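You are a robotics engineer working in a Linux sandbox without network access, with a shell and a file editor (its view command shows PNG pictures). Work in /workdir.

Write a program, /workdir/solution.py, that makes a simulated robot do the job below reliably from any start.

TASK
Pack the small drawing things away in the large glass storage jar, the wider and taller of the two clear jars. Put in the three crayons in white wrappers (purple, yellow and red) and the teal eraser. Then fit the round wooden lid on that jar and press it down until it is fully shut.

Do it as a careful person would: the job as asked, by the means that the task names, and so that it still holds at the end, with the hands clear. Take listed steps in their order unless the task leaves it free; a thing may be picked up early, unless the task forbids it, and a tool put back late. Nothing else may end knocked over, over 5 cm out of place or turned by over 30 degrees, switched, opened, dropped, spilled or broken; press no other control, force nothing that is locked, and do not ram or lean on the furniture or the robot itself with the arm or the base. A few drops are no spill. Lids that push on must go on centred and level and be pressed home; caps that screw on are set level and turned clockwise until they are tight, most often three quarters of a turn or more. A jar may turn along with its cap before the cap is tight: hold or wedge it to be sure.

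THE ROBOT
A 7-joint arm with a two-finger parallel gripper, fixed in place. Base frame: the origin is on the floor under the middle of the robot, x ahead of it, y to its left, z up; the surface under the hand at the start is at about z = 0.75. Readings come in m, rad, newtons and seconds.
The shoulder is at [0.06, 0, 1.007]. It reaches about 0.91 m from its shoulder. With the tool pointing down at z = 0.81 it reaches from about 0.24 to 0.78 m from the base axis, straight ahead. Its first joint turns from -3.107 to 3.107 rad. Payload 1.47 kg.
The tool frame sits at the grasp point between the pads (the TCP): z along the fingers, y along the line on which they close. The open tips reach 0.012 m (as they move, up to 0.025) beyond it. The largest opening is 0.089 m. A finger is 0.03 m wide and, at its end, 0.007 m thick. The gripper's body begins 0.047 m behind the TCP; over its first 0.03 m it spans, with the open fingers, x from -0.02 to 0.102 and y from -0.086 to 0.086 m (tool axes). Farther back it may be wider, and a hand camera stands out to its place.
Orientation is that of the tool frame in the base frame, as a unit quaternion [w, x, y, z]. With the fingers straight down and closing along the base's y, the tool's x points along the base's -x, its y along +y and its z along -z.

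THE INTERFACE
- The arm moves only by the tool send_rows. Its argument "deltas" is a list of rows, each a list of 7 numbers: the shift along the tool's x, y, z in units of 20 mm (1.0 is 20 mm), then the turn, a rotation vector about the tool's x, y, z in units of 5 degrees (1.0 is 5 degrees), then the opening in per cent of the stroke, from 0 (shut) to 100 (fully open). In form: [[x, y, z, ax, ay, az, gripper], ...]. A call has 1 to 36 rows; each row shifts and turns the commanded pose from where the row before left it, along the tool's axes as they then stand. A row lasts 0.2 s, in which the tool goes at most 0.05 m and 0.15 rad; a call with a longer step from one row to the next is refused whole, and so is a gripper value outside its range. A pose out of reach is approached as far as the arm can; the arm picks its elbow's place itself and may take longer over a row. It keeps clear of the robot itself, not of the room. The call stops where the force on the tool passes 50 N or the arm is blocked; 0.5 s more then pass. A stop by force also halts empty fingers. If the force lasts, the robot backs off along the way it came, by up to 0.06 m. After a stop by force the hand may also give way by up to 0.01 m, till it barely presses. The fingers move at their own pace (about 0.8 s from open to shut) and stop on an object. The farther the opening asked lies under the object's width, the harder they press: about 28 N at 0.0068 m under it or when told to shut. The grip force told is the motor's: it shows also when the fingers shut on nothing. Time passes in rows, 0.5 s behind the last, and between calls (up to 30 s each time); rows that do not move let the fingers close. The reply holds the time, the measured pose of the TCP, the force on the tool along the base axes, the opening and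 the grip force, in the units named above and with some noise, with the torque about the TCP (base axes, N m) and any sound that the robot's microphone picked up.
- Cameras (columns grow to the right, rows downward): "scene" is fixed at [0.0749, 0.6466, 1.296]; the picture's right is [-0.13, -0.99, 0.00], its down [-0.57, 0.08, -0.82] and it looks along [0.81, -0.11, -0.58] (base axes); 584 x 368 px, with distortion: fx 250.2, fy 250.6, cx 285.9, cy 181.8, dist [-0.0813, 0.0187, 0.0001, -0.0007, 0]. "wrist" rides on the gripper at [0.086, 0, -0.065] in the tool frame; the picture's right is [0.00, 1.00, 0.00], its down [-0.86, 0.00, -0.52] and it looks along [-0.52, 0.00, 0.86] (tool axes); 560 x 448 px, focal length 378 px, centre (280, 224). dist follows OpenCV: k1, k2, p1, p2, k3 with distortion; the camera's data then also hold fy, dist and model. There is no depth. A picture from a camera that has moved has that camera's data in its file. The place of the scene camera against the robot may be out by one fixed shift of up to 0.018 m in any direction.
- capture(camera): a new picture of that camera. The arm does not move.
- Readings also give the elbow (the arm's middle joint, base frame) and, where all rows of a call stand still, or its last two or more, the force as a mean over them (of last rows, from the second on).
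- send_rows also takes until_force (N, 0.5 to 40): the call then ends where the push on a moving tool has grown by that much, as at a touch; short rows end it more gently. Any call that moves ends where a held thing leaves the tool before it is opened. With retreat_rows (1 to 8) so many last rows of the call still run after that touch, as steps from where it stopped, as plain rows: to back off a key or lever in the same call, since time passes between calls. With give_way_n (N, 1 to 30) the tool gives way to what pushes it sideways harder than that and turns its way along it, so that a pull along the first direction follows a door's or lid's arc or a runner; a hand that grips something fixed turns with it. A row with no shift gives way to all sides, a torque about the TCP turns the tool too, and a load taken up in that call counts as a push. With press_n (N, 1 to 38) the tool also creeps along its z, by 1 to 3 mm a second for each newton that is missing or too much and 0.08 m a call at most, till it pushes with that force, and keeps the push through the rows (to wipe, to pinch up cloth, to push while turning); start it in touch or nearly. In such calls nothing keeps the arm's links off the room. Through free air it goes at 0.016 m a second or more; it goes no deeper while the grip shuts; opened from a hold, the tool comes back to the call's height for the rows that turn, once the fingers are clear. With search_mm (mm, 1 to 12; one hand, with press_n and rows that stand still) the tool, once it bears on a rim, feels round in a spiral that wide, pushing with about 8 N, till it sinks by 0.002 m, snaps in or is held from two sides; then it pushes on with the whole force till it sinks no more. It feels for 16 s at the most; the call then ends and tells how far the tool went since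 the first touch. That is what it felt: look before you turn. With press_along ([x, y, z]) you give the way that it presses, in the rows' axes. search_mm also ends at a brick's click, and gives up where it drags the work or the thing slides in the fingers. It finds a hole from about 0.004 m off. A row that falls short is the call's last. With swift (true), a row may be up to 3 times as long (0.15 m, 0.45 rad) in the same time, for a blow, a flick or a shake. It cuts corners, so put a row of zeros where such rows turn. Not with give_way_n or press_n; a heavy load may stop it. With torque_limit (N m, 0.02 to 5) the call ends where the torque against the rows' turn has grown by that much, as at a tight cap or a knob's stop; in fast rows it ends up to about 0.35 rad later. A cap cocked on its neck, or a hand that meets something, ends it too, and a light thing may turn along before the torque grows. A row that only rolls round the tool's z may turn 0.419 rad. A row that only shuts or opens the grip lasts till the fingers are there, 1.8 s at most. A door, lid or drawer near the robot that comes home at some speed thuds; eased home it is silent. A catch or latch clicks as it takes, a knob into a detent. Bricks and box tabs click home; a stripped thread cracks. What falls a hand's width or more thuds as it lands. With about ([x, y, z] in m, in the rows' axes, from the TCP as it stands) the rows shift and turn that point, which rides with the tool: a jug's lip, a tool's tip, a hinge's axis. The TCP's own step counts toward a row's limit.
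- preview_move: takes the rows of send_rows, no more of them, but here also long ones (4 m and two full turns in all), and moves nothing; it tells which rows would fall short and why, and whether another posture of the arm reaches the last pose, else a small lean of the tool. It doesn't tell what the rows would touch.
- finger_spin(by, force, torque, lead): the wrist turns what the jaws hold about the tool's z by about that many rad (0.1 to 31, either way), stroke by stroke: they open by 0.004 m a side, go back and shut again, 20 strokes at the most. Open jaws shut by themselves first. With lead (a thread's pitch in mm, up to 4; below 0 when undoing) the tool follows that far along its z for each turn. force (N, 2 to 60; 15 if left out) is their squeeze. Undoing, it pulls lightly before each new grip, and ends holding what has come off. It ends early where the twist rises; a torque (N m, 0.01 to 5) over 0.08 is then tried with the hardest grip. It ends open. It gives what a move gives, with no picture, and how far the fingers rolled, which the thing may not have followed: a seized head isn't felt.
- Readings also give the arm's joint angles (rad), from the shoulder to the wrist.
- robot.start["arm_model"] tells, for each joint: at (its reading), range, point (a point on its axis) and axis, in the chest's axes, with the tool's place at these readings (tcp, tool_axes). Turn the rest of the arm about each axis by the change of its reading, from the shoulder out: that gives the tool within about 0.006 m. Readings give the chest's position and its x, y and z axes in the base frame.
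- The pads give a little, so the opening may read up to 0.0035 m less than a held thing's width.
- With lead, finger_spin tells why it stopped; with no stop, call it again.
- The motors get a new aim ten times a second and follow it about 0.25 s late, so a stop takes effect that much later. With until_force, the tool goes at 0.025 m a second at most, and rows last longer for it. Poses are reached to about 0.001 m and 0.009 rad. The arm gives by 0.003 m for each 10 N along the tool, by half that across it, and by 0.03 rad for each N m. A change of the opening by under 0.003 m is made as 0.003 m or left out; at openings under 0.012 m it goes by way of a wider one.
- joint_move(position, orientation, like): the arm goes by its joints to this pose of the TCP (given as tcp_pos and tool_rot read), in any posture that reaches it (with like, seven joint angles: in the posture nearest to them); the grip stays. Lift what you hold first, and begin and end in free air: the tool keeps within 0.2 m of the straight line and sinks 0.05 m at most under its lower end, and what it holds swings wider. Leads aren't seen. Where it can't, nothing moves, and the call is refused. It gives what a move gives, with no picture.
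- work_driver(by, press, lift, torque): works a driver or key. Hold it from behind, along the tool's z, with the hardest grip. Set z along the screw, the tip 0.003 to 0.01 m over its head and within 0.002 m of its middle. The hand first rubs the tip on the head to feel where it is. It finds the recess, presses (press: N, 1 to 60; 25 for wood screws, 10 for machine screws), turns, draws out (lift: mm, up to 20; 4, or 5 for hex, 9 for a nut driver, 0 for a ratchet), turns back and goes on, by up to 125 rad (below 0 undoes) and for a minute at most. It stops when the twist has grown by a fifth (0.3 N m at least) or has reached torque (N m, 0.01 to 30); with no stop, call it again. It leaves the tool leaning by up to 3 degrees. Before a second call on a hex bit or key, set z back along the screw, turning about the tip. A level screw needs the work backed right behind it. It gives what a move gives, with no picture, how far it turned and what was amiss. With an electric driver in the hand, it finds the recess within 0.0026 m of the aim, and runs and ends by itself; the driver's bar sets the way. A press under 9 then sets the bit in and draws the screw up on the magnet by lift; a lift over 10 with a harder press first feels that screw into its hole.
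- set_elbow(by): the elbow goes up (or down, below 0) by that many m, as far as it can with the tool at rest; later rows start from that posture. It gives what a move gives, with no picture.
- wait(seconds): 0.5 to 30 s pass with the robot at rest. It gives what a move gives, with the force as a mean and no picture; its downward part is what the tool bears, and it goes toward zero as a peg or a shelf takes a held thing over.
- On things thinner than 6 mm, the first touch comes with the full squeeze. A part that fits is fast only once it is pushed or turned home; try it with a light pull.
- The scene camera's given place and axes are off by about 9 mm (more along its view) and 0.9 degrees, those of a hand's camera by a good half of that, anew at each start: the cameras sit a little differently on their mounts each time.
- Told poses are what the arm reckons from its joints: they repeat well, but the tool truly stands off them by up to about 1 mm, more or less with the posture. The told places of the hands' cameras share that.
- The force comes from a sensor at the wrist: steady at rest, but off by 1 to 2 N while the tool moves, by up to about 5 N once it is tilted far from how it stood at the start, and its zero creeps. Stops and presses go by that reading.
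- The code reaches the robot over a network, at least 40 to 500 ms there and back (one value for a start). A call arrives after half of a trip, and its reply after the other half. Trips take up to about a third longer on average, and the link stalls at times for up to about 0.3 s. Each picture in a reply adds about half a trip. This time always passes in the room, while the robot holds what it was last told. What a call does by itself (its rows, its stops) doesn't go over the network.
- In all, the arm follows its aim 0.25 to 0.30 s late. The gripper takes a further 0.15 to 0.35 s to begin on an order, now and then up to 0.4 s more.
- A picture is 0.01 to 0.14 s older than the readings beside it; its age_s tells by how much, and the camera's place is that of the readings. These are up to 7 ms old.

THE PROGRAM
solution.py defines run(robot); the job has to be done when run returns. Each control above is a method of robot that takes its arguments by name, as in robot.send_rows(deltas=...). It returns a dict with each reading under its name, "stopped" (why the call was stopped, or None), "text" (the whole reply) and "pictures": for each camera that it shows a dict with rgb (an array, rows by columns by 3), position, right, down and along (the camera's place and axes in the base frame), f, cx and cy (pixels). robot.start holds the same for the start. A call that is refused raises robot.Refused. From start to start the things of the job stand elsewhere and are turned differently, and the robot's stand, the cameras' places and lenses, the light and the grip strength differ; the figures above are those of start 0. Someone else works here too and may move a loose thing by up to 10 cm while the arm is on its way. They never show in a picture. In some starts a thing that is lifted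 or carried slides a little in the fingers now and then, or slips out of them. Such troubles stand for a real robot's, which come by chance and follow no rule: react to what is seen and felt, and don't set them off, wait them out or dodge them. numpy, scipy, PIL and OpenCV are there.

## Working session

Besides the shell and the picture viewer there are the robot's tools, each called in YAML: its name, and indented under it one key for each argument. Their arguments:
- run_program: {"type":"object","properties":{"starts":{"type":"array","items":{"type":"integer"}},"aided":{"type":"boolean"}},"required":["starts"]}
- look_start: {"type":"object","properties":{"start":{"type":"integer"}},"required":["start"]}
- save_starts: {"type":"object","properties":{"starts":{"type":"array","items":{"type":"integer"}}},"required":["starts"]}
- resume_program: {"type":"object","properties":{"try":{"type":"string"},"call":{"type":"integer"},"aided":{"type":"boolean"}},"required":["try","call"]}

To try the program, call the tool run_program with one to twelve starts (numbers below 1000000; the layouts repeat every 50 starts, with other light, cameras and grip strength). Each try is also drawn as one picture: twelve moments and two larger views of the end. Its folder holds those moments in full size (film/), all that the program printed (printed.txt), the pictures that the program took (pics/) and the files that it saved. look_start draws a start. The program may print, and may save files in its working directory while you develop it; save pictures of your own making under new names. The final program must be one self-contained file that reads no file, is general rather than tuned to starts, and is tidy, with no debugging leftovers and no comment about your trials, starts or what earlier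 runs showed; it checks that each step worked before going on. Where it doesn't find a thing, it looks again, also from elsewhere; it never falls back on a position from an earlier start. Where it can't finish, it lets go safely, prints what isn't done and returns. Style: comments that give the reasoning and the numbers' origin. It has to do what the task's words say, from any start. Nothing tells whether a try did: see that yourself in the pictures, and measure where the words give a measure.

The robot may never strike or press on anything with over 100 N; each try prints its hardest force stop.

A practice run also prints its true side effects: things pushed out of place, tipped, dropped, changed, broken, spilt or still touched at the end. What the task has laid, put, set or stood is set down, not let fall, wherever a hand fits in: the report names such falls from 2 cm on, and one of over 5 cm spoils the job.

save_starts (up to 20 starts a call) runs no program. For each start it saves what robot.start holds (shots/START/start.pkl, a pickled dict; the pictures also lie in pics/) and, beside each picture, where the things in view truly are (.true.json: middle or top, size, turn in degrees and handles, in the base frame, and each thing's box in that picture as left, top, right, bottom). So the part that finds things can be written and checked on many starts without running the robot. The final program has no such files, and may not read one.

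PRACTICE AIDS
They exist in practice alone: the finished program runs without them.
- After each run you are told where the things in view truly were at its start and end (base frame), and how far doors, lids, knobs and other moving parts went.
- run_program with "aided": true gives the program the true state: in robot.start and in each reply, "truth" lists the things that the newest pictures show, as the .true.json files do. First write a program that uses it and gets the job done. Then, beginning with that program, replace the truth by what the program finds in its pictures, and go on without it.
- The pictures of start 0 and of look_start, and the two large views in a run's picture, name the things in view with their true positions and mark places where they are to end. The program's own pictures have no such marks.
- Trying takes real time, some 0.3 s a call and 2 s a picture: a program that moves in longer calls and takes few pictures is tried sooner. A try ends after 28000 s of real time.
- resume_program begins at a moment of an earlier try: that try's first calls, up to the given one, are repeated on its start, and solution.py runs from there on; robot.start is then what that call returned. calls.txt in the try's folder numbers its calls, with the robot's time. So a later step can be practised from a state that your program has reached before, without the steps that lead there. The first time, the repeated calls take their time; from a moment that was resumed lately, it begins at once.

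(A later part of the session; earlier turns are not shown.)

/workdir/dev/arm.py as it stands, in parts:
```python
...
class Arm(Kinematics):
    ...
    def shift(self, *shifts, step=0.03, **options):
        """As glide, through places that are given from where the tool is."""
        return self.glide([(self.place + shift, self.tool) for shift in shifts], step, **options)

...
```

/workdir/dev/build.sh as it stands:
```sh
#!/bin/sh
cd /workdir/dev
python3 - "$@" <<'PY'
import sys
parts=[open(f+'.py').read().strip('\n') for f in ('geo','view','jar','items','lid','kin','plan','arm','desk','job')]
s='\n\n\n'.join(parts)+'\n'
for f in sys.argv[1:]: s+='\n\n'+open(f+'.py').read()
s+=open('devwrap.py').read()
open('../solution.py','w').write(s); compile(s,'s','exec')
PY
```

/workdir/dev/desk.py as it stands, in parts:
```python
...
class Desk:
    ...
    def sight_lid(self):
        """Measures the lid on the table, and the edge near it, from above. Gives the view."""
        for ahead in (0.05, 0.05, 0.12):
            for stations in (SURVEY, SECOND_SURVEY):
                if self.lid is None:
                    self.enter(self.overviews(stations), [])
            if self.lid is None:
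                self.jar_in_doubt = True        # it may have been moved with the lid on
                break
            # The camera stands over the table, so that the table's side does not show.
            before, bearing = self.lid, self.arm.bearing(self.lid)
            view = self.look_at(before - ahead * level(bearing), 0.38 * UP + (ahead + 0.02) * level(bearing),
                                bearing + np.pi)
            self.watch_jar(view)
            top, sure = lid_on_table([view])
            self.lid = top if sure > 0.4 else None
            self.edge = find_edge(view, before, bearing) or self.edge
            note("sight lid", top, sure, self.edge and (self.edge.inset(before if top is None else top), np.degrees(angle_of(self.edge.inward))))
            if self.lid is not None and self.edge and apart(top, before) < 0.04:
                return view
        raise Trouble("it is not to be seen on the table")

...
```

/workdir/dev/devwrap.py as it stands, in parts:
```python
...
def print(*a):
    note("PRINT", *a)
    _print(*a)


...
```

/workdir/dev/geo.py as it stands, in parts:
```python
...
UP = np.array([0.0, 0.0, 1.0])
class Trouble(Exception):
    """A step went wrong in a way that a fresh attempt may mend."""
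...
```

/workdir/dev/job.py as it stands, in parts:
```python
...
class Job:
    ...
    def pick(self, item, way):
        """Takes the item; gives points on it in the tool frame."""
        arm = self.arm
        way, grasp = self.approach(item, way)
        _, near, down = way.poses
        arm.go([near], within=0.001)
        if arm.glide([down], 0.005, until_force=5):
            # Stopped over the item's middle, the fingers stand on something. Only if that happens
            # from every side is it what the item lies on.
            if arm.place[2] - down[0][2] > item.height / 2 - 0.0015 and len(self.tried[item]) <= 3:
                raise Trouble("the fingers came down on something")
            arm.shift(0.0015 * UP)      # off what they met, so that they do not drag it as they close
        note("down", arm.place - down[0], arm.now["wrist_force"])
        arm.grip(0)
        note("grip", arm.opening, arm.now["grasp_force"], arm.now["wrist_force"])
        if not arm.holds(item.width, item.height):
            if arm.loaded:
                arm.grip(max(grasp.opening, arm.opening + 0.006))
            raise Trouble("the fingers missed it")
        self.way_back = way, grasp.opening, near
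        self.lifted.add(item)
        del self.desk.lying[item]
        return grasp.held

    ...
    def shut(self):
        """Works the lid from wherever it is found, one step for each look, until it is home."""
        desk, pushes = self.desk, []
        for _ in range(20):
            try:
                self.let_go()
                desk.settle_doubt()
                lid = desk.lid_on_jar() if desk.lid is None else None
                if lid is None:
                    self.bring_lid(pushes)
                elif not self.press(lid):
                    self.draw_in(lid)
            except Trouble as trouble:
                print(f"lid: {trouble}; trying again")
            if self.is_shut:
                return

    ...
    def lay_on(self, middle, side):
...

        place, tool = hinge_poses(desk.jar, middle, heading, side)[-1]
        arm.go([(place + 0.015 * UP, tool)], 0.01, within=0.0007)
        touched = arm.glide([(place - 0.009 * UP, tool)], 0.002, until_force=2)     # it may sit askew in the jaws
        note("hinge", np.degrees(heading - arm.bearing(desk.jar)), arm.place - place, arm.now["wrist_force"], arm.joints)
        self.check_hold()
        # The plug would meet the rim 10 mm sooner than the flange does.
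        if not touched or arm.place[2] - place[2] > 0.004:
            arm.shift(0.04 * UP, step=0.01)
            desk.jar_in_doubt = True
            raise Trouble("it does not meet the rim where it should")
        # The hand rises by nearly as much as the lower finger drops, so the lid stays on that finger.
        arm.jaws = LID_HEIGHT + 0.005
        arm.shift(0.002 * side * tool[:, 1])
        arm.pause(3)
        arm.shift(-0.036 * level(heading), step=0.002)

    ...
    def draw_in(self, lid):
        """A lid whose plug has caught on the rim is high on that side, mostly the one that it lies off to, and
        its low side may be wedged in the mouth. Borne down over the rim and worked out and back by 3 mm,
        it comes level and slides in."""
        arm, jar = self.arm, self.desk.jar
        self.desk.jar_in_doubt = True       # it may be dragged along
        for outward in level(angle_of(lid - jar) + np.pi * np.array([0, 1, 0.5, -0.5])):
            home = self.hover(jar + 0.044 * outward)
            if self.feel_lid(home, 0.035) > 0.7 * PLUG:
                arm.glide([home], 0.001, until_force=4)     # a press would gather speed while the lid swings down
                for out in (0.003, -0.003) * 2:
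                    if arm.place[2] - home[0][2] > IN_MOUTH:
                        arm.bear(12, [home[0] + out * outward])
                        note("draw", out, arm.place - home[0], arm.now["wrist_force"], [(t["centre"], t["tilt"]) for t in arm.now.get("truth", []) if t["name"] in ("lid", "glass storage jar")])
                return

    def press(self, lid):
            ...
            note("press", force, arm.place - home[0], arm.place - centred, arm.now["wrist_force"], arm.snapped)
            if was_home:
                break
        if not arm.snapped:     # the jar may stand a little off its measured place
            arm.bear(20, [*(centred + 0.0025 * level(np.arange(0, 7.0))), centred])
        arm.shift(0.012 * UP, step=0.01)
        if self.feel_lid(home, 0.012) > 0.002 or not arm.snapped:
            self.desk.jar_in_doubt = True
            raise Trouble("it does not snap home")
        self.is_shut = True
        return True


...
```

```bash
cd /workdir; python3 - <<'PY'
s=open('dev/job.py').read()
s=s.replace('''                print(f"lid: {trouble}; trying again")
''','''                print(f"lid: {trouble}; trying again")
                desk.jar_in_doubt = True
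''')
s=s.replace('''            arm.shift(0.04 * UP, step=0.01)
            desk.jar_in_doubt = True
''','''            arm.shift(0.04 * UP, step=0.01)
''')
s=s.replace('''            self.desk.jar_in_doubt = True
            raise Trouble("it does not snap home")''','''            raise Trouble("it does not snap home")''')
s=s.replace(''', arm.now["wrist_force"], [(t["centre"], t["tilt"]) for t in arm.now.get("truth", []) if t["name"] in ("lid", "glass storage jar")])''',''', arm.now["wrist_force"])''')
open('dev/job.py','w').write(s)
s=open('dev/desk.py').read()
s=s.replace('''                self.jar_in_doubt = True        # it may have been moved with the lid on
''','')
open('dev/desk.py','w').write(s)
PY
grep -n "jar_in_doubt" dev/job.py dev/desk.py; dev/build.sh; cp -r dev dev_old_040; cat dev/brief.sh
```

```text
dev/job.py:139:                desk.jar_in_doubt = True
dev/job.py:166:                desk.jar_in_doubt = True
dev/job.py:284:        self.desk.jar_in_doubt = True       # it may be dragged along
dev/desk.py:23:        self.jar_in_doubt = True
dev/desk.py:111:                self.jar, self.jar_in_doubt, self.failed_match = jar, False, {}
dev/desk.py:117:        if self.jar_in_doubt:
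dev/desk.py:125:            self.jar_in_doubt, self.failed_match = True, {stage: match - 0.08}
dev/desk.py:126:        return not self.jar_in_doubt
dev/desk.py:133:            self.jar_in_doubt = True
#!/bin/sh
# brief.sh RUNPREFIX: the unusual lines of each run's notes
cd /workdir/runs
for d in $1*; do echo "== $d"; grep -v -E "\] (cal|enter|plan|grasp|sight (purple|yellow|red|teal)|down|lower|lid face|jar watch|jar match (over|inside)|gained [0-9]{2,}|grip 0.0(07|08|2)|flange)|changed by as much" $d/notes.txt | cut -c1-170; done
```

run_program:
  starts: [50,55,56,14,65,16,18,70]
  aided: true

```text
start 50: the program ran to its end; ended at 448 s after 244 calls; force stops 0; side effects: none; picture: runs/041_start50/film.png
truly, at the start (base frame, m): crayon middle [0.363, 0.521, 0.754], turned -15.0 degrees; glass storage jar middle [0.695, 0.258, 0.832], turned 48.0 degrees; crayon middle [0.281, 0.588, 0.754], turned 14.0 degrees; crayon middle [0.363, 0.315, 0.754], turned 62.0 degrees; eraser middle [0.473, 0.397, 0.756], turned 29.0 degrees
truly, at the end (base frame, m): glass storage jar middle [0.695, 0.258, 0.832], turned 48.0 degrees; crayon middle [0.697, 0.249, 0.766], turned 7.0 degrees; eraser middle [0.684, 0.278, 0.766], turned 31.0 degrees; lid middle [0.697, 0.26, 0.917], turned 150.0 degrees; blue paintbrush middle [0.801, 0.295, 0.852], turned -5.0 degrees; green paintbrush middle [0.83, 0.253, 0.851], turned -126.0 degrees; yellow paintbrush middle [0.851, 0.299, 0.852], turned 115.0 degrees; brush pot middle [0.827, 0.283, 0.805], turned 135.0 degrees; glass jar middle [0.767, 0.407, 0.802], turned 135.0 degrees; wooden paint box lid middle [0.697, 0.506, 0.837], turned to 112.0 degrees (shut 0.0, open 112.0); masking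 tape middle [0.948, 0.17, 0.762], turned 135.0 degrees; water mist bottle trigger middle [1.048, 0.07, 0.93], turned to -0.0 degrees (shut 0.0, open 20.0)
truly, parts that move: wooden paint box lid turns from 0 (shut) to 112 (open) degrees: 112 at the start, 112 to 112 on the way, 112 at the end; brass hook turns from 0 (shut) to 80 (open) degrees: 80 at the start, 80 to 80 on the way, 80 at the end; water mist bottle trigger turns from 0 (shut) to 20 (open) degrees: -0 at the start, -0 to -0 on the way, -0 at the end; bamboo slats turns from 100 (shut) to 0 (open) degrees: 100.2 at the start, 100.2 to 100.2 on the way, 100.2 at the end; bamboo slats turns from 58 (shut) to 0 (open) degrees: 57.9 at the start, 57.9 to 57.9 on the way, 57.9 at the end; bamboo slats turns from 48 (shut) to 0 (open) degrees: 47.8 at the start, 47.8 to 47.8 on the way, 47.8 at the end; bamboo slats turns from 62 (shut) to 0 (open) degrees: 62.3 at the start, 62.3 to 62.3 on the way, 62.3 at the end; bamboo slats turns from 30 (shut) to 0 (open) degrees: 2.3 at the start, 2.3 to 2.3 on the way, 2.3 at the end
purple crayon: the fingers missed it; trying again
purple crayon: a swing fell short (the held thing left the tool; the commanded pose is now the measured one); trying again
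yellow crayon: it slipped out of the fingers; trying again
done: all four things are in the jar, and it is shut

start 55: the program ran to its end; ended at 327 s after 174 calls; force stops 0; side effects: none; picture: runs/041_start55/film.png
truly, at the start (base frame, m): crayon middle [0.375, 0.296, 0.754], turned -166.0 degrees; glass storage jar middle [0.442, 0.192, 0.832], turned -152.0 degrees; crayon middle [0.315, 0.421, 0.754], turned 91.0 degrees; crayon middle [0.105, 0.523, 0.754], turned -107.0 degrees; eraser middle [0.173, 0.581, 0.756], turned 117.0 degrees; brass hook middle [0.636, 0.462, 0.899], turned to 80.0 degrees (shut 0.0, open 80.0)
truly, at the end (base frame, m): crayon middle [0.443, 0.19, 0.759], turned 3.0 degrees; glass storage jar middle [0.442, 0.192, 0.832], turned -152.0 degrees; crayon middle [0.445, 0.194, 0.767], turned 128.0 degrees; crayon middle [0.439, 0.206, 0.776], turned -171.0 degrees; eraser middle [0.443, 0.177, 0.772], turned 52.0 degrees; lid middle [0.442, 0.192, 0.917], turned 166.0 degrees; blue paintbrush middle [0.765, 0.26, 0.852], turned -5.0 degrees; green paintbrush middle [0.795, 0.218, 0.851], turned -126.0 degrees; wooden paint box lid middle [0.662, 0.471, 0.837], turned to 112.0 degrees (shut 0.0, open 112.0); yellow paintbrush middle [0.815, 0.264, 0.852], turned 115.0 degrees; glass jar middle [0.732, 0.371, 0.802], turned 135.0 degrees; brush pot middle [0.792, 0.247, 0.805], turned 135.0 degrees
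truly, parts that move: brass hook turns from 0 (shut) to 80 (open) degrees: 80 at the start, 80 to 80 on the way, 80 at the end; wooden paint box lid turns from 0 (shut) to 112 (open) degrees: 112 at the start, 112 to 112 on the way, 112 at the end; bamboo slats turns from 100 (shut) to 0 (open) degrees: 100.2 at the start, 100.2 to 100.2 on the way, 100.2 at the end; bamboo slats turns from 48 (shut) to 0 (open) degrees: 47.8 at the start, 47.8 to 47.8 on the way, 47.8 at the end; bamboo slats turns from 58 (shut) to 0 (open) degrees: 57.9 at the start, 57.9 to 57.9 on the way, 57.9 at the end; bamboo slats turns from 30 (shut) to 0 (open) degrees: -0 at the start, -0 to -0 on the way, -0 at the end; bamboo slats turns from -9 (shut) to 0 (open) degrees: -8.8 at the start, -8.8 to -8.8 on the way, -8.8 at the end; bamboo slats turns from -17 (shut) to 0 (open) degrees: -17 at the start, -17 to -17 on the way, -17 at the end
done: all four things are in the jar, and it is shut

start 56: the program ran to its end; ended at 480 s after 258 calls; force stops 0; side effects: none; picture: runs/041_start56/film.png
truly, at the start (base frame, m): crayon middle [0.339, 0.378, 0.754], turned 63.0 degrees; glass storage jar middle [0.582, 0.367, 0.832], turned 81.0 degrees; crayon middle [0.263, 0.485, 0.754], turned -125.0 degrees; crayon middle [0.465, 0.385, 0.754], turned -136.0 degrees; eraser middle [0.421, 0.309, 0.756], turned 165.0 degrees
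truly, at the end (base frame, m): glass storage jar middle [0.582, 0.367, 0.832], turned 81.0 degrees; crayon middle [0.58, 0.374, 0.767], turned -166.0 degrees; crayon middle [0.581, 0.366, 0.772], turned 104.0 degrees; eraser middle [0.56, 0.35, 0.786], turned -148.0 degrees; lid middle [0.582, 0.367, 0.917], turned 172.0 degrees; wooden paint box lid middle [0.697, 0.506, 0.837], turned to 112.0 degrees (shut 0.0, open 112.0); blue paintbrush middle [0.801, 0.295, 0.852], turned -5.0 degrees; glass jar middle [0.767, 0.407, 0.802], turned 135.0 degrees; bamboo slats middle [0.585, 0.587, 0.763], turned to 100.2 degrees (shut 100.0, open 0.0); brush pot middle [0.827, 0.283, 0.805], turned 135.0 degrees; bamboo slats middle [0.588, 0.585, 0.756], turned to 57.9 degrees (shut 58.0, open 0.0); bamboo slats middle [0.576, 0.596, 0.762], turned to 47.8 degrees (shut 48.0, open 0.0); bamboo slats middle [0.573, 0.599, 0.751], turned to -0.0 degrees (shut 30.0, open 0.0); bamboo slats middle [0.565, 0.608, 0.756], turned to -8.8 degrees (shut -9.0, open 0.0); pencil middle [0.629, 0.6, 0.754], turned 142.0 degrees; bamboo slats middle [0.553, 0.62, 0.754], turned to -17.0 degrees (shut -17.0, open 0.0)
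truly, parts that move: wooden paint box lid turns from 0 (shut) to 112 (open) degrees: 112 at the start, 112 to 112 on the way, 112 at the end; brass hook turns from 0 (shut) to 80 (open) degrees: 80 at the start, 80 to 80 on the way, 80 at the end; bamboo slats turns from 100 (shut) to 0 (open) degrees: 100.2 at the start, 100.2 to 100.2 on the way, 100.2 at the end; bamboo slats turns from 58 (shut) to 0 (open) degrees: 57.9 at the start, 57.9 to 57.9 on the way, 57.9 at the end; bamboo slats turns from 48 (shut) to 0 (open) degrees: 47.8 at the start, 47.8 to 47.8 on the way, 47.8 at the end; bamboo slats turns from 30 (shut) to 0 (open) degrees: -0 at the start, -0 to -0 on the way, -0 at the end; bamboo slats turns from -9 (shut) to 0 (open) degrees: -8.8 at the start, -8.8 to -8.8 on the way, -8.8 at the end; bamboo slats turns from -17 (shut) to 0 (open) degrees: -17 at the start, -17 to -17 on the way, -17 at the end
purple crayon: not seen to land, but nowhere on the table, so it is taken to be in the jar
yellow crayon: it slipped out of the fingers; trying again
yellow crayon: the fingers missed it; trying again
teal eraser: it slipped out of the fingers; trying again
done: all four things are in the jar, and it is shut

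start 14: the program ran to its end; ended at 389 s after 224 calls; force stops 0; side effects: crayon on the floor; picture: runs/041_start14/film.png
truly, at the start (base frame, m): crayon middle [0.486, 0.486, 0.754], turned -23.0 degrees; glass storage jar middle [0.639, 0.305, 0.832], turned 67.0 degrees; crayon middle [0.246, 0.554, 0.754], turned -137.0 degrees; crayon middle [0.235, 0.423, 0.754], turned 11.0 degrees; eraser middle [0.429, 0.291, 0.756], turned 164.0 degrees
truly, at the end (base frame, m): crayon middle [0.643, 0.304, 0.762], turned 83.0 degrees; glass storage jar middle [0.639, 0.305, 0.832], turned 67.0 degrees; crayon middle [0.643, 0.314, 0.769], turned -23.0 degrees; eraser middle [0.612, 0.307, 0.773], turned -91.0 degrees; lid middle [0.639, 0.305, 0.917], turned 168.0 degrees; blue paintbrush middle [0.765, 0.331, 0.852], turned -5.0 degrees; green paintbrush middle [0.795, 0.288, 0.851], turned -126.0 degrees; yellow paintbrush middle [0.815, 0.334, 0.852], turned 115.0 degrees; brush pot middle [0.792, 0.318, 0.805], turned 135.0 degrees; glass jar middle [0.732, 0.442, 0.802], turned 135.0 degrees; wooden paint box lid middle [0.662, 0.542, 0.837], turned to 112.0 degrees (shut 0.0, open 112.0); masking tape middle [0.912, 0.205, 0.762], turned 135.0 degrees; bamboo slats middle [0.55, 0.622, 0.763], turned to 100.2 degrees (shut 100.0, open 0.0)
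truly, parts that move: wooden paint box lid turns from 0 (shut) to 112 (open) degrees: 112 at the start, 112 to 112 on the way, 112 at the end; brass hook turns from 0 (shut) to 80 (open) degrees: 80 at the start, 80 to 80 on the way, 80 at the end; water mist bottle trigger turns from 0 (shut) to 20 (open) degrees: -0 at the start, -0 to -0 on the way, -0 at the end; bamboo slats turns from 100 (shut) to 0 (open) degrees: 100.2 at the start, 100.2 to 100.2 on the way, 100.2 at the end; bamboo slats turns from 58 (shut) to 0 (open) degrees: 57.9 at the start, 57.9 to 57.9 on the way, 57.9 at the end; bamboo slats turns from 48 (shut) to 0 (open) degrees: 47.8 at the start, 47.8 to 47.8 on the way, 47.8 at the end; bamboo slats turns from -9 (shut) to 0 (open) degrees: -8.8 at the start, -8.8 to -8.8 on the way, -8.8 at the end; bamboo slats turns from -17 (shut) to 0 (open) degrees: -17 at the start, -17 to -17 on the way, -17 at the end
yellow crayon: it slipped out of the fingers; trying again
red crayon: it slipped out of the fingers; trying again
red crayon: not seen to land, but nowhere on the table, so it is taken to be in the jar
done: all four things are in the jar, and it is shut

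start 65: the program ran to its end; ended at 312 s after 178 calls; force stops 0; side effects: none; picture: runs/041_start65/film.png
truly, at the start (base frame, m): crayon middle [0.431, 0.301, 0.754], turned -52.0 degrees; glass storage jar middle [0.504, 0.381, 0.832], turned 65.0 degrees; crayon middle [0.449, 0.524, 0.754], turned -172.0 degrees; crayon middle [0.317, 0.589, 0.754], turned 74.0 degrees; eraser middle [0.245, 0.639, 0.756], turned 6.0 degrees
truly, at the end (base frame, m): crayon middle [0.504, 0.381, 0.759], turned 9.0 degrees; glass storage jar middle [0.504, 0.381, 0.832], turned 65.0 degrees; crayon middle [0.499, 0.385, 0.766], turned -131.0 degrees; crayon middle [0.508, 0.378, 0.768], turned 57.0 degrees; eraser middle [0.487, 0.396, 0.766], turned 48.0 degrees; lid middle [0.503, 0.383, 0.917], turned 169.0 degrees; brass hook middle [0.6, 0.568, 0.899], turned to 80.0 degrees (shut 0.0, open 80.0); blue paintbrush middle [0.73, 0.366, 0.852], turned -5.0 degrees; wooden paint box lid middle [0.627, 0.577, 0.837], turned to 112.0 degrees (shut 0.0, open 112.0); yellow paintbrush middle [0.78, 0.37, 0.852], turned 115.0 degrees; glass jar middle [0.696, 0.477, 0.802], turned 135.0 degrees; brush pot middle [0.757, 0.354, 0.805], turned 135.0 degrees; bamboo slats middle [0.515, 0.658, 0.763], turned to 100.2 degrees (shut 100.0, open 0.0); bamboo slats middle [0.517, 0.655, 0.756], turned to 57.9 degrees (shut 58.0, open 0.0); bamboo slats middle [0.505, 0.667, 0.762], turned to 47.8 degrees (shut 48.0, open 0.0); bamboo slats middle [0.502, 0.67, 0.751], turned to -0.0 degrees (shut 30.0, open 0.0)
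truly, parts that move: brass hook turns from 0 (shut) to 80 (open) degrees: 80 at the start, 80 to 80 on the way, 80 at the end; wooden paint box lid turns from 0 (shut) to 112 (open) degrees: 112 at the start, 112 to 112 on the way, 112 at the end; bamboo slats turns from 100 (shut) to 0 (open) degrees: 100.2 at the start, 100.2 to 100.2 on the way, 100.2 at the end; bamboo slats turns from 58 (shut) to 0 (open) degrees: 57.9 at the start, 57.9 to 57.9 on the way, 57.9 at the end; bamboo slats turns from 48 (shut) to 0 (open) degrees: 47.8 at the start, 47.8 to 47.8 on the way, 47.8 at the end; bamboo slats turns from 30 (shut) to 0 (open) degrees: -0 at the start, -0 to -0 on the way, -0 at the end; bamboo slats turns from -9 (shut) to 0 (open) degrees: -8.8 at the start, -8.8 to -8.8 on the way, -8.8 at the end; bamboo slats turns from -17 (shut) to 0 (open) degrees: -17 at the start, -17 to -17 on the way, -17 at the end
done: all four things are in the jar, and it is shut

start 16: the program ran to its end; ended at 381 s after 224 calls; force stops 0; side effects: none; picture: runs/041_start16/film.png
truly, at the start (base frame, m): crayon middle [0.457, 0.382, 0.754], turned 83.0 degrees; glass storage jar middle [0.567, 0.349, 0.832], turned 49.0 degrees; crayon middle [0.361, 0.359, 0.754], turned -24.0 degrees; crayon middle [0.215, 0.645, 0.754], turned -6.0 degrees; eraser middle [0.214, 0.465, 0.756], turned -71.0 degrees
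truly, at the end (base frame, m): crayon middle [0.568, 0.346, 0.759], turned -161.0 degrees; glass storage jar middle [0.567, 0.349, 0.832], turned 49.0 degrees; crayon middle [0.565, 0.35, 0.766], turned 85.0 degrees; crayon middle [0.575, 0.349, 0.767], turned 85.0 degrees; eraser middle [0.554, 0.367, 0.769], turned -143.0 degrees; lid middle [0.567, 0.349, 0.917], turned 173.0 degrees; wooden paint box lid middle [0.697, 0.506, 0.837], turned to 112.0 degrees (shut 0.0, open 112.0); blue paintbrush middle [0.8, 0.295, 0.852], turned -5.0 degrees; glass jar middle [0.767, 0.407, 0.802], turned 135.0 degrees; brush pot middle [0.827, 0.283, 0.805], turned 135.0 degrees; bamboo slats middle [0.585, 0.587, 0.763], turned to 100.2 degrees (shut 100.0, open 0.0); bamboo slats middle [0.588, 0.585, 0.756], turned to 57.9 degrees (shut 58.0, open 0.0); bamboo slats middle [0.576, 0.596, 0.762], turned to 47.8 degrees (shut 48.0, open 0.0); bamboo slats middle [0.573, 0.599, 0.751], turned to -0.0 degrees (shut 30.0, open 0.0); bamboo slats middle [0.565, 0.608, 0.756], turned to -8.8 degrees (shut -9.0, open 0.0); pencil middle [0.629, 0.6, 0.754], turned 142.0 degrees
truly, parts that move: wooden paint box lid turns from 0 (shut) to 112 (open) degrees: 112 at the start, 112 to 112 on the way, 112 at the end; brass hook turns from 0 (shut) to 80 (open) degrees: 80 at the start, 80 to 80 on the way, 80 at the end; bamboo slats turns from 100 (shut) to 0 (open) degrees: 100.2 at the start, 100.2 to 100.2 on the way, 100.2 at the end; bamboo slats turns from 58 (shut) to 0 (open) degrees: 57.9 at the start, 57.9 to 57.9 on the way, 57.9 at the end; bamboo slats turns from 48 (shut) to 0 (open) degrees: 47.8 at the start, 47.8 to 47.8 on the way, 47.8 at the end; bamboo slats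 turns from 30 (shut) to 0 (open) degrees: -0 at the start, -0 to -0 on the way, -0 at the end; bamboo slats turns from -9 (shut) to 0 (open) degrees: -8.8 at the start, -8.8 to -8.8 on the way, -8.8 at the end; bamboo slats turns from -17 (shut) to 0 (open) degrees: -17 at the start, -17 to -17 on the way, -17 at the end
red crayon: it slipped out of the fingers; trying again
red crayon: it slipped out of the fingers; trying again
done: all four things are in the jar, and it is shut

start 18: the program ran to its end; ended at 340 s after 209 calls; force stops 0; side effects: none; picture: runs/041_start18/film.png
truly, at the start (base frame, m): crayon middle [0.467, 0.466, 0.754], turned 128.0 degrees; glass storage jar middle [0.467, 0.245, 0.832], turned 17.0 degrees; crayon middle [0.535, 0.361, 0.754], turned 70.0 degrees; crayon middle [0.3, 0.402, 0.754], turned 31.0 degrees; eraser middle [0.598, 0.316, 0.756], turned 50.0 degrees
truly, at the end (base frame, m): crayon middle [0.466, 0.245, 0.759], turned -133.0 degrees; glass storage jar middle [0.467, 0.245, 0.832], turned 17.0 degrees; crayon middle [0.473, 0.239, 0.772], turned 45.0 degrees; crayon middle [0.476, 0.247, 0.766], turned -72.0 degrees; eraser middle [0.453, 0.254, 0.772], turned -146.0 degrees; lid middle [0.467, 0.247, 0.917], turned 171.0 degrees; brass hook middle [0.671, 0.498, 0.899], turned to 80.0 degrees (shut 0.0, open 80.0); blue paintbrush middle [0.801, 0.295, 0.852], turned -5.0 degrees; green paintbrush middle [0.83, 0.253, 0.851], turned -126.0 degrees; wooden paint box lid middle [0.697, 0.506, 0.837], turned to 112.0 degrees (shut 0.0, open 112.0); glass jar middle [0.767, 0.407, 0.802], turned 135.0 degrees; yellow paintbrush middle [0.851, 0.299, 0.852], turned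 115.0 degrees; brush pot middle [0.827, 0.283, 0.805], turned 135.0 degrees
truly, parts that move: brass hook turns from 0 (shut) to 80 (open) degrees: 80 at the start, 80 to 80 on the way, 80 at the end; wooden paint box lid turns from 0 (shut) to 112 (open) degrees: 112 at the start, 112 to 112 on the way, 112 at the end; bamboo slats turns from 100 (shut) to 0 (open) degrees: 100.2 at the start, 100.2 to 100.2 on the way, 100.2 at the end; bamboo slats turns from 58 (shut) to 0 (open) degrees: 57.9 at the start, 57.9 to 57.9 on the way, 57.9 at the end; bamboo slats turns from 48 (shut) to 0 (open) degrees: 47.8 at the start, 47.8 to 47.8 on the way, 47.8 at the end; bamboo slats turns from -9 (shut) to 0 (open) degrees: -8.8 at the start, -8.8 to -8.8 on the way, -8.8 at the end; bamboo slats turns from 30 (shut) to 0 (open) degrees: -0 at the start, -0 to -0 on the way, -0 at the end; bamboo slats turns from -17 (shut) to 0 (open) degrees: -17 at the start, -17 to -17 on the way, -17 at the end
purple crayon: not seen to land, but nowhere on the table, so it is taken to be in the jar
done: all four things are in the jar, and it is shut

start 70: the program ran to its end; ended at 1387 s after 704 calls; force stops 0; side effects: none; picture: runs/041_start70/film.png
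truly, at the start (base frame, m): crayon middle [0.393, 0.365, 0.754], turned 131.0 degrees; glass storage jar middle [0.53, 0.426, 0.832], turned -79.0 degrees; crayon middle [0.354, 0.583, 0.754], turned 31.0 degrees; crayon middle [0.189, 0.474, 0.754], turned 131.0 degrees; eraser middle [0.245, 0.548, 0.756], turned 93.0 degrees
truly, at the end (base frame, m): crayon middle [0.527, 0.428, 0.76], turned -99.0 degrees; glass storage jar middle [0.531, 0.428, 0.832], turned -79.0 degrees; crayon middle [0.529, 0.419, 0.767], turned -14.0 degrees; crayon middle [0.524, 0.438, 0.772], turned 40.0 degrees; eraser middle [0.543, 0.434, 0.77], turned 40.0 degrees; lid middle [0.531, 0.428, 0.917], turned -178.0 degrees; wooden paint box lid middle [0.662, 0.542, 0.837], turned to 112.0 degrees (shut 0.0, open 112.0); bamboo slats middle [0.55, 0.622, 0.763], turned to 100.2 degrees (shut 100.0, open 0.0); bamboo slats middle [0.541, 0.632, 0.762], turned to 47.8 degrees (shut 48.0, open 0.0); bamboo slats middle [0.552, 0.62, 0.756], turned to 57.9 degrees (shut 58.0, open 0.0); blue paintbrush middle [0.765, 0.331, 0.852], turned -5.0 degrees; glass jar middle [0.732, 0.442, 0.802], turned 135.0 degrees; bamboo slats middle [0.529, 0.643, 0.756], turned to -8.8 degrees (shut -9.0, open 0.0); bamboo slats middle [0.538, 0.635, 0.751], turned to -0.0 degrees (shut 30.0, open 0.0); bamboo slats middle [0.517, 0.655, 0.754], turned to -17.0 degrees (shut -17.0, open 0.0); bamboo brush roll middle [0.513, 0.66, 0.751], turned 135.0 degrees
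truly, parts that move: wooden paint box lid turns from 0 (shut) to 112 (open) degrees: 112 at the start, 112 to 112 on the way, 112 at the end; brass hook turns from 0 (shut) to 80 (open) degrees: 80 at the start, 80 to 80 on the way, 80 at the end; bamboo slats turns from 100 (shut) to 0 (open) degrees: 100.2 at the start, 100.2 to 100.2 on the way, 100.2 at the end; bamboo slats turns from 58 (shut) to 0 (open) degrees: 57.9 at the start, 57.9 to 57.9 on the way, 57.9 at the end; bamboo slats turns from 48 (shut) to 0 (open) degrees: 47.8 at the start, 47.8 to 47.8 on the way, 47.8 at the end; bamboo slats turns from 30 (shut) to 0 (open) degrees: -0 at the start, -0 to -0 on the way, -0 at the end; bamboo slats turns from -9 (shut) to 0 (open) degrees: -8.8 at the start, -8.8 to -8.8 on the way, -8.8 at the end; bamboo slats turns from -17 (shut) to 0 (open) degrees: -17 at the start, -17 to -17 on the way, -17 at the end
teal eraser: the fingers missed it; trying again
lid: it does not snap home; trying again
lid: it does not snap home; trying again
lid: it does not snap home; trying again
lid: it does not snap home; trying again
lid: the fingers do not find it on the jar; trying again
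lid: it does not snap home; trying again
lid: it does not snap home; trying again
lid: it does not snap home; trying again
lid: it does not snap home; trying again
lid: it does not snap home; trying again
lid: it does not snap home; trying again
lid: it does not snap home; trying again
lid: it does not snap home; trying again
lid: it does not snap home; trying again
not done: the jar is not shut
```

```bash
cd /workdir; dev/brief.sh 041_start70 | head -90
```

```text
== 041_start70
[19] jar [0.5305 0.428  0.75  ] [0.5301 0.4282 0.75  ] 0.654 9.381
[102] grip 0.0000 22.700 [-0.1, -0.7, 2.3]
[102] PRINT teal eraser: the fingers missed it; trying again
[131] sight lid [0.5746 0.1922 0.775 ] 1.000 (np.float64(0.10612300434550559), np.float64(45.41593179312741))
[131] push [0.5746 0.1922 0.775 ] [ 0.0036 -0.1245  0.    ] (3.141592653589793, 0.05, 0) [ 0.467   0.3547 -0.0001  1.2863  0.0001  1.5006  2.0086]
[145] sight lid [0.5797 0.0686 0.775 ] 0.986 (np.float64(0.021810366976344125), np.float64(45.31126297163013))
[145] pinch [0.    0.    0.054] 55.311 [-0.7697 -0.1797  0.1712  2.3541  1.5984  1.5847  2.5358]
[150] at lid [-0.0002  0.0001 -0.0004] [1.7, -1.4, -2.2] [-0.635  0.846  0.166  2.152  1.63   1.435  1.719]
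[154] in jaws [0.0014 0.     0.0559] 1.000
[157] in jaws [0.0011 0.     0.0552] 1.000
[157] jar match beside 0.610 0.930
[161] hinge 60.000 [-0.0009  0.      0.0001] [2.0, 1.1, -0.8] [-0.122  0.559  0.543  1.812  1.201  1.087  2.496]
[170] lid on jar [0.0007 0.0032 0.181 ] 1.000
[178] feel [ 0.0013 -0.      0.0033] [-0.1, -0.1, 0.4]
[182] press 12 [ 0.0005 -0.0026  0.003 ] [-0.0001  0.0006 -0.0003] [-0.8, 2.5, 12.2] False
[183]     heard: snap
[183] press 20 [ 0.0002 -0.0022  0.002 ] [-0.0004  0.001  -0.0013] [-3.4, 0.2, 20.6] True
[184] press 28 [ 0.0003 -0.0024  0.0019] [-0.0003  0.0008 -0.0014] [-5.2, 0.2, 28.0] True
[190] feel [-0.0002  0.0005  0.0023] [0.2, 0.3, 0.7]
[190] PRINT lid: it does not snap home; trying again
[201] jar [0.5301 0.4282 0.75  ] [0.5323 0.4332 0.75  ] 0.473 7.309
[204] lid on jar [-0.0007 -0.0045  0.181 ] 1.000
[212] feel [-0.0002  0.0002  0.002 ] [0.3, 0.9, 0.7]
[213] press 12 [0.0016 0.0038 0.0031] [ 0.0011 -0.0009  0.0011] [-2.2, -3.5, 12.5] True
[217] feel [-0.0001 -0.0001  0.0022] [-0.3, 0.5, 0.8]
[217] PRINT lid: it does not snap home; trying again
[228] jar [0.5323 0.4332 0.75  ] [0.5326 0.434  0.75  ] 0.465 7.278
[231] lid on jar [-0.0013 -0.005   0.181 ] 1.000
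[238] feel [-0.     -0.0003  0.0019] [0.0, 0.0, 0.6]
[246] feel [ 0.0007  0.0012 -0.001 ] [0.0, 0.6, -0.1]
[252] feel [ 0.0005 -0.0005  0.0022] [-0.1, -0.1, 0.7]
[258] feel [0.0004 0.0011 0.0021] [0.0, 0.5, 0.6]
[269] jar [0.5326 0.434  0.75  ] [0.5302 0.4283 0.75  ] 0.468 7.265
[272] lid on jar [0.0008 0.0003 0.181 ] 1.000
[280] feel [-0.0002  0.0003  0.0023] [0.4, -0.1, 0.6]
[281] press 12 [-0.0002  0.0002  0.0022] [ 0.0008  0.0002 -0.0001] [-1.1, -2.0, 12.4] True
[285] feel [ 0.     -0.0001  0.0023] [-0.1, 0.1, 0.6]
[285] PRINT lid: it does not snap home; trying again
[296] jar [0.5302 0.4283 0.75  ] [0.5323 0.4332 0.75  ] 0.475 7.288
[299] lid on jar [-0.0011 -0.0044  0.181 ] 1.000
[307] feel [-0.0001  0.0007  0.0022] [-0.5, 0.2, 0.6]
[308] press 12 [0.002  0.0044 0.0029] [ 0.001  -0.0007  0.0007] [-2.4, -2.7, 11.6] True
[312] feel [0.0008 0.0002 0.0021] [-0.1, 0.4, 0.3]
[312] PRINT lid: it does not snap home; trying again
[323] jar [0.5323 0.4332 0.75  ] [0.5331 0.4337 0.75  ] 0.474 7.258
[326] lid on jar [-0.0021 -0.0048  0.181 ] 1.000
[334] feel [0.0002 0.0006 0.002 ] [0.0, 0.1, 0.7]
[340] PRINT lid: the fingers do not find it on the jar; trying again
[351] jar [0.5331 0.4337 0.75  ] [0.533 0.434 0.75 ] 0.463 7.292
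[354] lid on jar [-0.0018 -0.0048  0.181 ] 1.000
[360] feel [0.0002 0.0007 0.0022] [-0.2, 0.2, 0.9]
[367] feel [-0.0005 -0.0002  0.0022] [-0.1, -0.1, 0.8]
[374] feel [ 0.0008 -0.0001  0.0024] [0.3, -0.3, 1.1]
[380] feel [-0.     -0.0004  0.0022] [0.2, 0.1, 1.1]
[391] jar [0.533 0.434 0.75 ] [0.5321 0.4341 0.75  ] 0.470 7.283
[394] lid on jar [-0.0009 -0.0049  0.181 ] 1.000
[404] feel [-0.0001 -0.0003  0.0023] [0.2, 0.1, 0.8]
[405] press 12 [0.0016 0.0033 0.003 ] [ 0.0008 -0.0013  0.0007] [-2.1, -3.9, 12.2] True
[409] feel [0.0001 0.001  0.0021] [-0.3, -0.4, 1.0]
[409] PRINT lid: it does not snap home; trying again
[420] jar [0.5321 0.4341 0.75  ] [0.5322 0.4339 0.75  ] 0.474 7.279
[423] lid on jar [-0.0009 -0.0047  0.181 ] 1.000
[431] feel [0.0001 0.0002 0.0022] [0.1, 0.2, 1.2]
[432] press 12 [0.0021 0.0044 0.0031] [ 0.0011 -0.0005  0.0009] [-2.3, -3.5, 12.2] True
[436] feel [-0.0001 -0.0003  0.0021] [0.1, 0.2, 0.6]
[436] PRINT lid: it does not snap home; trying again
[447] jar [0.5322 0.4339 0.75  ] [0.5325 0.4343 0.75  ] 0.469 7.308
[450] lid on jar [-0.0012 -0.0048  0.181 ] 1.000
[458] feel [0.0003 0.0004 0.0022] [0.2, 0.1, 1.2]
[459] press 12 [0.0021 0.0037 0.003 ] [ 0.0006 -0.0015  0.0008] [-2.5, -3.7, 12.4] True
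[463] feel [ 0.0003 -0.0002  0.0022] [0.0, -0.2, 0.9]
[463] PRINT lid: it does not snap home; trying again
[474] jar [0.5325 0.4343 0.75  ] [0.5335 0.4343 0.75  ] 0.464 7.275
[477] lid on jar [-0.0021 -0.0046  0.181 ] 1.000
[483] feel [0.0002 0.0005 0.0019] [-0.3, -0.2, 0.9]
[489] feel [-0.0001  0.0002 -0.0006] [0.8, 0.4, -0.3]
[495] feel [0.0004 0.0002 0.0023] [-0.3, 0.3, 1.1]
[501] feel [-0.0007 -0.0001  0.0023] [0.0, 0.5, 1.1]
[512] jar [0.5335 0.4343 0.75  ] [0.5325 0.4342 0.75  ] 0.474 7.263
[515] lid on jar [-0.0009 -0.0044  0.181 ] 1.000
[523] feel [ 0.0004 -0.0004  0.0022] [-0.1, 0.2, 0.7]
[524] press 12 [0.0021 0.0034 0.0032] [ 0.0008 -0.0006  0.001 ] [-2.5, -3.6, 12.3] True
[528] feel [0.0004 0.0003 0.0023] [0.0, -0.2, 1.0]
[528] PRINT lid: it does not snap home; trying again
[539] jar [0.5325 0.4342 0.75  ] [0.5333 0.4349 0.75  ] 0.471 7.265
[542] lid on jar [-0.0016 -0.0046  0.181 ] 1.000
[550] feel [-0.0003  0.0003  0.0023] [0.3, 0.2, 1.2]
[551] press 12 [0.0017 0.0035 0.003 ] [ 0.0004 -0.0014  0.0007] [-2.4, -3.5, 12.1] True
[557] feel [-0.      0.0005  0.0023] [0.1, -0.2, 1.4]
```

```bash
cd /workdir; grep -v "changed by as much" runs/041_start14/notes.txt | cut -c1-200 | head -100
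```

```text
[10] cal 6 0.0002 [0.001  0.0001 0.0029 0.008  0.0006 0.0011]
[19] cal 19 0.0002 [ 0.0016 -0.0007  0.0037  0.0066  0.0001  0.0011]
[19] jar [0.6375 0.3057 0.75  ] [0.6378 0.3058 0.75  ] 0.821 9.479
[19] enter purple [(0.99, array([0.4864, 0.4867, 5.8868])), (1.0, array([0.486 , 0.4868, 5.8868]))]
[19] enter yellow [(0.95, array([0.2446, 0.5549, 3.887 ]))]
[19] enter red [(0.96, array([0.2334, 0.4232, 0.1944]))]
[19] enter teal [(0.86, array([0.4242, 0.2927, 2.9027])), (0.96, array([0.4277, 0.2915, 2.8647])), (0.92, array([0.4276, 0.2914, 2.8   ]))]
[19] enter lid [0.5721 0.1918 0.775 ] 1.000
[19] plan plan_grasp 0.200
[22] jar watch [-0.0003 -0.      0.    ] 0.860 3.173
[22] enter red []
[22] enter teal [(0.97, array([0.4277, 0.2917, 2.8623]))]
[22] enter yellow []
[22] sight purple [0.4847 0.4871 5.8868] 0.921 0.0080
[22] plan plan_grasp 0.200
[22] grasp purple [ 3.1416  0.     -0.72    0.      0.25    0.008 ] [ 1.187   0.5035 -0.0668  1.2319 -0.697   1.4144  1.6409]
[27] jar watch [-0.0138 -0.0133  0.    ] 0.576 0.420
[27] enter red []
[27] enter teal []
[27] enter yellow []
[27] sight purple [0.4846 0.487  5.9018] 0.849 0.0080
[29] down [-0.0005  0.0006 -0.    ] [-0.2, 0.1, -0.2]
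[30] grip 0.0080 24.400 [-0.2, 0.3, -0.2]
[31] plan plan_drop 2.198
[35] jar match over 0.969 2.813
[36] lower [ 0.0007 -0.0009 -0.0001]
[38] jar match inside 0.637 2.695
[41] gained 196.0
[42] plan plan_grasp 0.216
[46] jar watch [-0.0867  0.063   0.    ] 0.155 0.525
[46] enter red [(0.94, array([0.2335, 0.4229, 0.1944]))]
[46] enter teal []
[46] sight yellow [0.245  0.5547 3.8847] 0.885 0.0080
[46] plan plan_grasp 0.212
[46] grasp yellow [ 0.     0.    -0.72   0.     0.25   0.008] [ 1.3375 -0.1069  0.037   2.1053 -0.6936  0.6486  1.09  ]
[51] jar watch [-0.026 -0.106  0.   ] 0.0000 0.0000
[51] enter red []
[51] enter teal []
[51] sight yellow [0.2455 0.5551 3.8772] 0.947 0.0080
[53] down [ 0.0004  0.0006 -0.0005] [0.5, 0.0, -0.2]
[54] grip 0.0080 25.100 [0.6, 0.0, -0.3]
[55]    stopped: stopped in row 12: the held thing left the tool; the commanded pose is now the measured on
[55] PRINT yellow crayon: it slipped out of the fingers; trying again
[65] enter yellow [(0.94, array([0.2209, 0.5335, 3.887 ]))]
[65] enter lid [0.5723 0.1917 0.775 ] 1.000
[65] plan plan_grasp 1.736
[68] jar watch [-0.0538  0.0889  0.    ] 0.280 0.455
[68] enter red [(0.94, array([0.2336, 0.4229, 0.1944]))]
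[68] enter teal []
[68] sight yellow [0.2211 0.5334 3.8945] 0.904 0.0080
[68] plan plan_grasp 1.755
[68] grasp yellow [ 0.     0.    -0.6    0.     0.25   0.008] [ 1.3768 -0.1471  0.0301  2.0994 -0.5149  0.7613  0.9545]
[73] jar watch [-0.026 -0.106  0.   ] 0.0000 0.0000
[73] enter red []
[73] enter teal []
[73] sight yellow [0.2221 0.5333 3.8945] 0.926 0.0080
[75] down [-0.0002 -0.0007  0.0006] [0.3, 0.0, -0.6]
[76] grip 0.0080 24.900 [0.3, 0.1, -0.6]
[77] plan plan_drop 2.399
[81] jar match over 0.791 1.927
[82] lower [-0.0002  0.      0.001 ]
[84] jar match inside 0.643 2.209
[87] gained 326.0
[88] plan plan_grasp 1.342
[92] jar watch [-0.026 -0.106  0.   ] 0.0000 0.0000
[92] enter teal []
[92] sight red [0.2337 0.4231 0.1869] 0.998 0.0080
[92] plan plan_grasp 1.284
[92] grasp red [ 3.1416  0.     -0.72    0.      0.1     0.008 ] [ 1.371  -0.2876  0.1272  2.2081 -0.7397  1.1274  1.6076]
[97] jar watch [-0.026 -0.106  0.   ] 0.0000 0.0000
[97] enter teal []
[97] sight red [0.2335 0.4224 0.2019] 0.876 0.0080
[99] down [-0.     -0.0006  0.0008] [0.1, 0.3, -0.6]
[100] grip 0.0080 24.800 [0.2, 0.3, -0.7]
[101]    stopped: stopped in row 11: the held thing left the tool; the commanded pose is now the measured on
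[101]     heard: thud
stopped in row 11: the held thing left the tool;
[101] PRINT red crayon: it slipped out of the fingers; trying again
[102]     heard: thud
[112] enter red []
[112] enter lid [0.5725 0.1915 0.775 ] 1.000
[124] enter red []
[124] enter lid [0.5715 0.1919 0.775 ] 1.000
[124] PRINT red crayon: not seen to land, but nowhere on the table, so it is taken to be in the jar
[124] plan plan_grasp 0.200
[127] jar watch [-0.0003 -0.0003  0.    ] 0.828 3.163
[127] sight teal [0.4271 0.2915 2.8698] 0.953 0.0220
[127] plan plan_grasp 0.200
[127] grasp teal [ 0.     0.    -0.72   0.     0.25   0.008] [ 0.8594 -0.2842  0.1226  2.2107 -0.7442  1.0859  1.5698]
[132] jar watch [-0.0144 -0.0041  0.    ] 0.435 0.737
[132] sight teal [0.4278 0.2906 2.9073] 0.985 0.0220
[134] down [-0.0003  0.0003  0.    ] [0.1, 0.1, -0.9]
[135] grip 0.0224 25.400 [0.1, 0.2, -0.7]
[136] plan plan_drop 2.337
[140] jar match over 0.911 3.200
[141] lower [-0.0005  0.0007  0.0006]
[143] jar match inside 0.935 2.896
[146] gained 1540.0
[151] jar watch [-0.0005  0.0001  0.    ] 0.896 3.030
[151] sight lid [0.572  0.1921 0.775 ] 1.000 (np.float64(0.10558508651349392), np.float64(45.3969821353399))
```

```bash
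cd /workdir; cat dev/logs.py; cat dev/slides.py | head -40; cat dev/lid.py | sed -n '/^class Edge/,$p;/^Edge/,$p' | head -70; grep -n "def \|^class " dev/lid.py dev/jar.py dev/view.py dev/items.py
```

```text
import pickle,glob,re,time,sys,os
def note(*a): pass
for _f in ('geo','view','jar','items','lid','kin'): exec(open(f'/workdir/dev/{_f}.py').read())
np.set_printoptions(suppress=True,precision=4,linewidth=190)
def mount_of(run):
    m=np.zeros(6)
    for line in open(f'/workdir/runs/{run}/notes.txt'):
        if '] cal ' in line: m=np.array(line[line.rindex('[')+1:line.rindex(']')].split(),float)
    return m
def views(run,mount=None,only=None):
    """index -> View (with .truth, .rgb, .read, .pose)"""
    L=pickle.load(open(f'/workdir/runs/{run}/log.pkl','rb')); cam=Camera(); cam.mount=mount_of(run) if mount is None else mount
    out={}; last=L[0][2]
    for i,(n,kw,r) in enumerate(L):
        if 'opening' in r: last=r
        if 'wrist' in r.get('pictures',{}) and (only is None or i in only or not out):
            v=View(r['pictures']['wrist'],last['opening'],cam); v.truth=r.get('truth',[]); v.rgb=r['pictures']['wrist']['rgb']; v.read=last; v.i=i; out[i]=v
            v.pose=(np.array(last['tcp_pos']),Rotation.from_quat(np.roll(last['tool_rot'],-1)).as_matrix())
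    return out
def true(v,name): return [t for t in v.truth if t['name']==name]
exec(open('/workdir/dev/logs.py').read())
np.set_printoptions(suppress=True,precision=0,linewidth=190)
for run in sys.argv[1:]:
    L=pickle.load(open(f'runs/{run}/log.pkl','rb')); seq=[]
    for i,(n,kw,r) in enumerate(L):
        if 'opening' not in r: continue
        held=r['grasp_force']>8 and 0.004<r['opening']
        if held:
            R=Rotation.from_quat(np.roll(r['tool_rot'],-1)).as_matrix(); p=np.array(r['tcp_pos'])
            T=[t for t in r.get('truth',[]) if t['name'] in('crayon','eraser','lid') and np.linalg.norm(t['centre']-p)<0.08]
            if T:
                t=min(T,key=lambda t:np.linalg.norm(t['centre']-p)); seq.append((i,t['name'],(t['centre']-p)@R*1000))
        elif seq:
            D=np.array([s[2] for s in seq]); d=np.linalg.norm(D-D[0],axis=1)
            if d.max()>2.2: print(run,seq[0][0],seq[0][1],*[f'{s[0]}:{s[2]}' for k,s in enumerate(seq) if k==0 or np.linalg.norm(D[k]-D[k-1])>1.8])
            seq=[]
class Edge(collections.namedtuple("Edge", "point inward")):
    """The table's near edge: a point on it and the level direction from there onto the table."""

    def inset(self, place):
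        return (place - self.point) @ self.inward


def find_edge(view, place, bearing):
    """The straight line, on the robot's side of `place`, at which the bright table gives way to the dark
    floor; None if less than 0.1 m of it shows. `bearing` is that of `place` from the robot."""
    light = np.clip((view.tone[..., 0] + 1.0) / 0.7, 0, 1)      # the floor is at -1.4, shadows on the table at -0.3
    dark = (1 - light) * view.free
    marks = np.linspace(-0.2, 0.2, 41)[:, None]
    best, edge = 0, None
    for inward in level(bearing + np.radians(np.arange(-70, 71, 2.0))):
        feet = at_table(place) - np.arange(-0.02, 0.4, 0.004)[:, None] * inward
        lines = feet[:, None] + marks * np.cross(UP, inward)
        score = np.sum(view.at(light, lines + 0.005 * inward) * view.at(dark, lines - 0.005 * inward)
                       * view.at(dark, lines - 0.03 * inward), 1)
        if score.max() > best:
            best, edge = score.max(), Edge(feet[score.argmax()], inward)
    if best < 10:
        return None
    for span in (0.012, 0.006):
        along = np.cross(UP, edge.inward)
        offset, depth = view.drops(light, edge.point + marks * along, np.tile(-edge.inward, (len(marks), 1)), span)
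        if np.sum(depth > 0.5) < 10:
            return None
        terms = np.c_[np.ones(len(marks)), marks][depth > 0.5]
        shift, skew = least_squares(lambda mm, a, b: a @ mm - 1000 * b, np.zeros(2), loss="cauchy",
                                    args=(terms, offset[depth > 0.5])).x / 1000
        edge = Edge(edge.point - shift * edge.inward, unit(edge.inward + skew * along))
    return Edge(edge.point - 0.0045 * edge.inward, edge.inward)     # its rounding, that wide, shows dark too
dev/lid.py:3:def fit_lid(view, top):
dev/lid.py:20:def find_lid(view, z):
dev/lid.py:31:def lid_on_table(views):
dev/lid.py:37:def lid_in_jaws(view, pose, side):
dev/lid.py:61:class Edge(collections.namedtuple("Edge", "point inward")):
dev/lid.py:64:    def inset(self, place):
dev/lid.py:68:def find_edge(view, place, bearing):
dev/jar.py:5:def jar_outline(view, centres, n):
dev/jar.py:26:def slope_field(view, blur):
dev/jar.py:35:def outline_fit(views, fields, centres, n, floor=0.008):
dev/jar.py:50:def disc(centre, radius, step):
dev/jar.py:57:def search_jar(views, centres):
dev/jar.py:70:def refine_jar(views, fields, centre, floor):
dev/jar.py:71:    def misfit(shift_mm):
dev/jar.py:78:def jar_match(views, centre):
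dev/jar.py:84:def through_jar(view, jar, points):
dev/view.py:3:def sample(image, pixels):
dev/view.py:12:class Camera:
dev/view.py:15:    def __init__(self):
dev/view.py:20:class View:
dev/view.py:24:    def __init__(self, picture, opening, camera):
dev/view.py:46:    def place(self):
dev/view.py:50:    def axes(self):
dev/view.py:53:    def project(self, points):
dev/view.py:57:    def on_plane(self, pixels, z):
dev/view.py:63:    def at(self, image, points):
dev/view.py:67:    def sees(self, points):
dev/view.py:70:    def cover(self, points):
dev/view.py:75:    def hide(self, points):
dev/view.py:78:    def likeness(self, colour, darkest=-1.7):
dev/view.py:86:    def wood(self):
dev/view.py:91:    def clutter(self):
dev/view.py:97:    def drops(self, image, points, across, span):
dev/view.py:109:def at_table(points):
dev/view.py:113:def table_map(view, step, margin):
dev/view.py:127:def peak_of(fit):
dev/view.py:139:def table_matches(views):
dev/view.py:160:def calibrate(camera, views):
dev/view.py:167:    def misfit(trial, scale):
dev/items.py:8:def probe(view, image, lies, z, xs, ys):
dev/items.py:15:def crayon_cues(view, paint, lies, item):
dev/items.py:30:def eraser_cues(view, paint, lies, item):
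dev/items.py:35:    def outside(image, xs, ys):
dev/items.py:49:def body(item, lie, margin=0.0):
dev/items.py:55:def fit_item(view, item):
dev/items.py:61:    def merit(lies):
dev/items.py:89:def find_item(view, item):
dev/items.py:99:class Surroundings:
dev/items.py:103:    def __init__(self, seen, others):
dev/items.py:114:    def cell_of(self, points):
dev/items.py:117:    def cost(self, points):
dev/items.py:123:def colour_gained(before, after, jar, colour):
```

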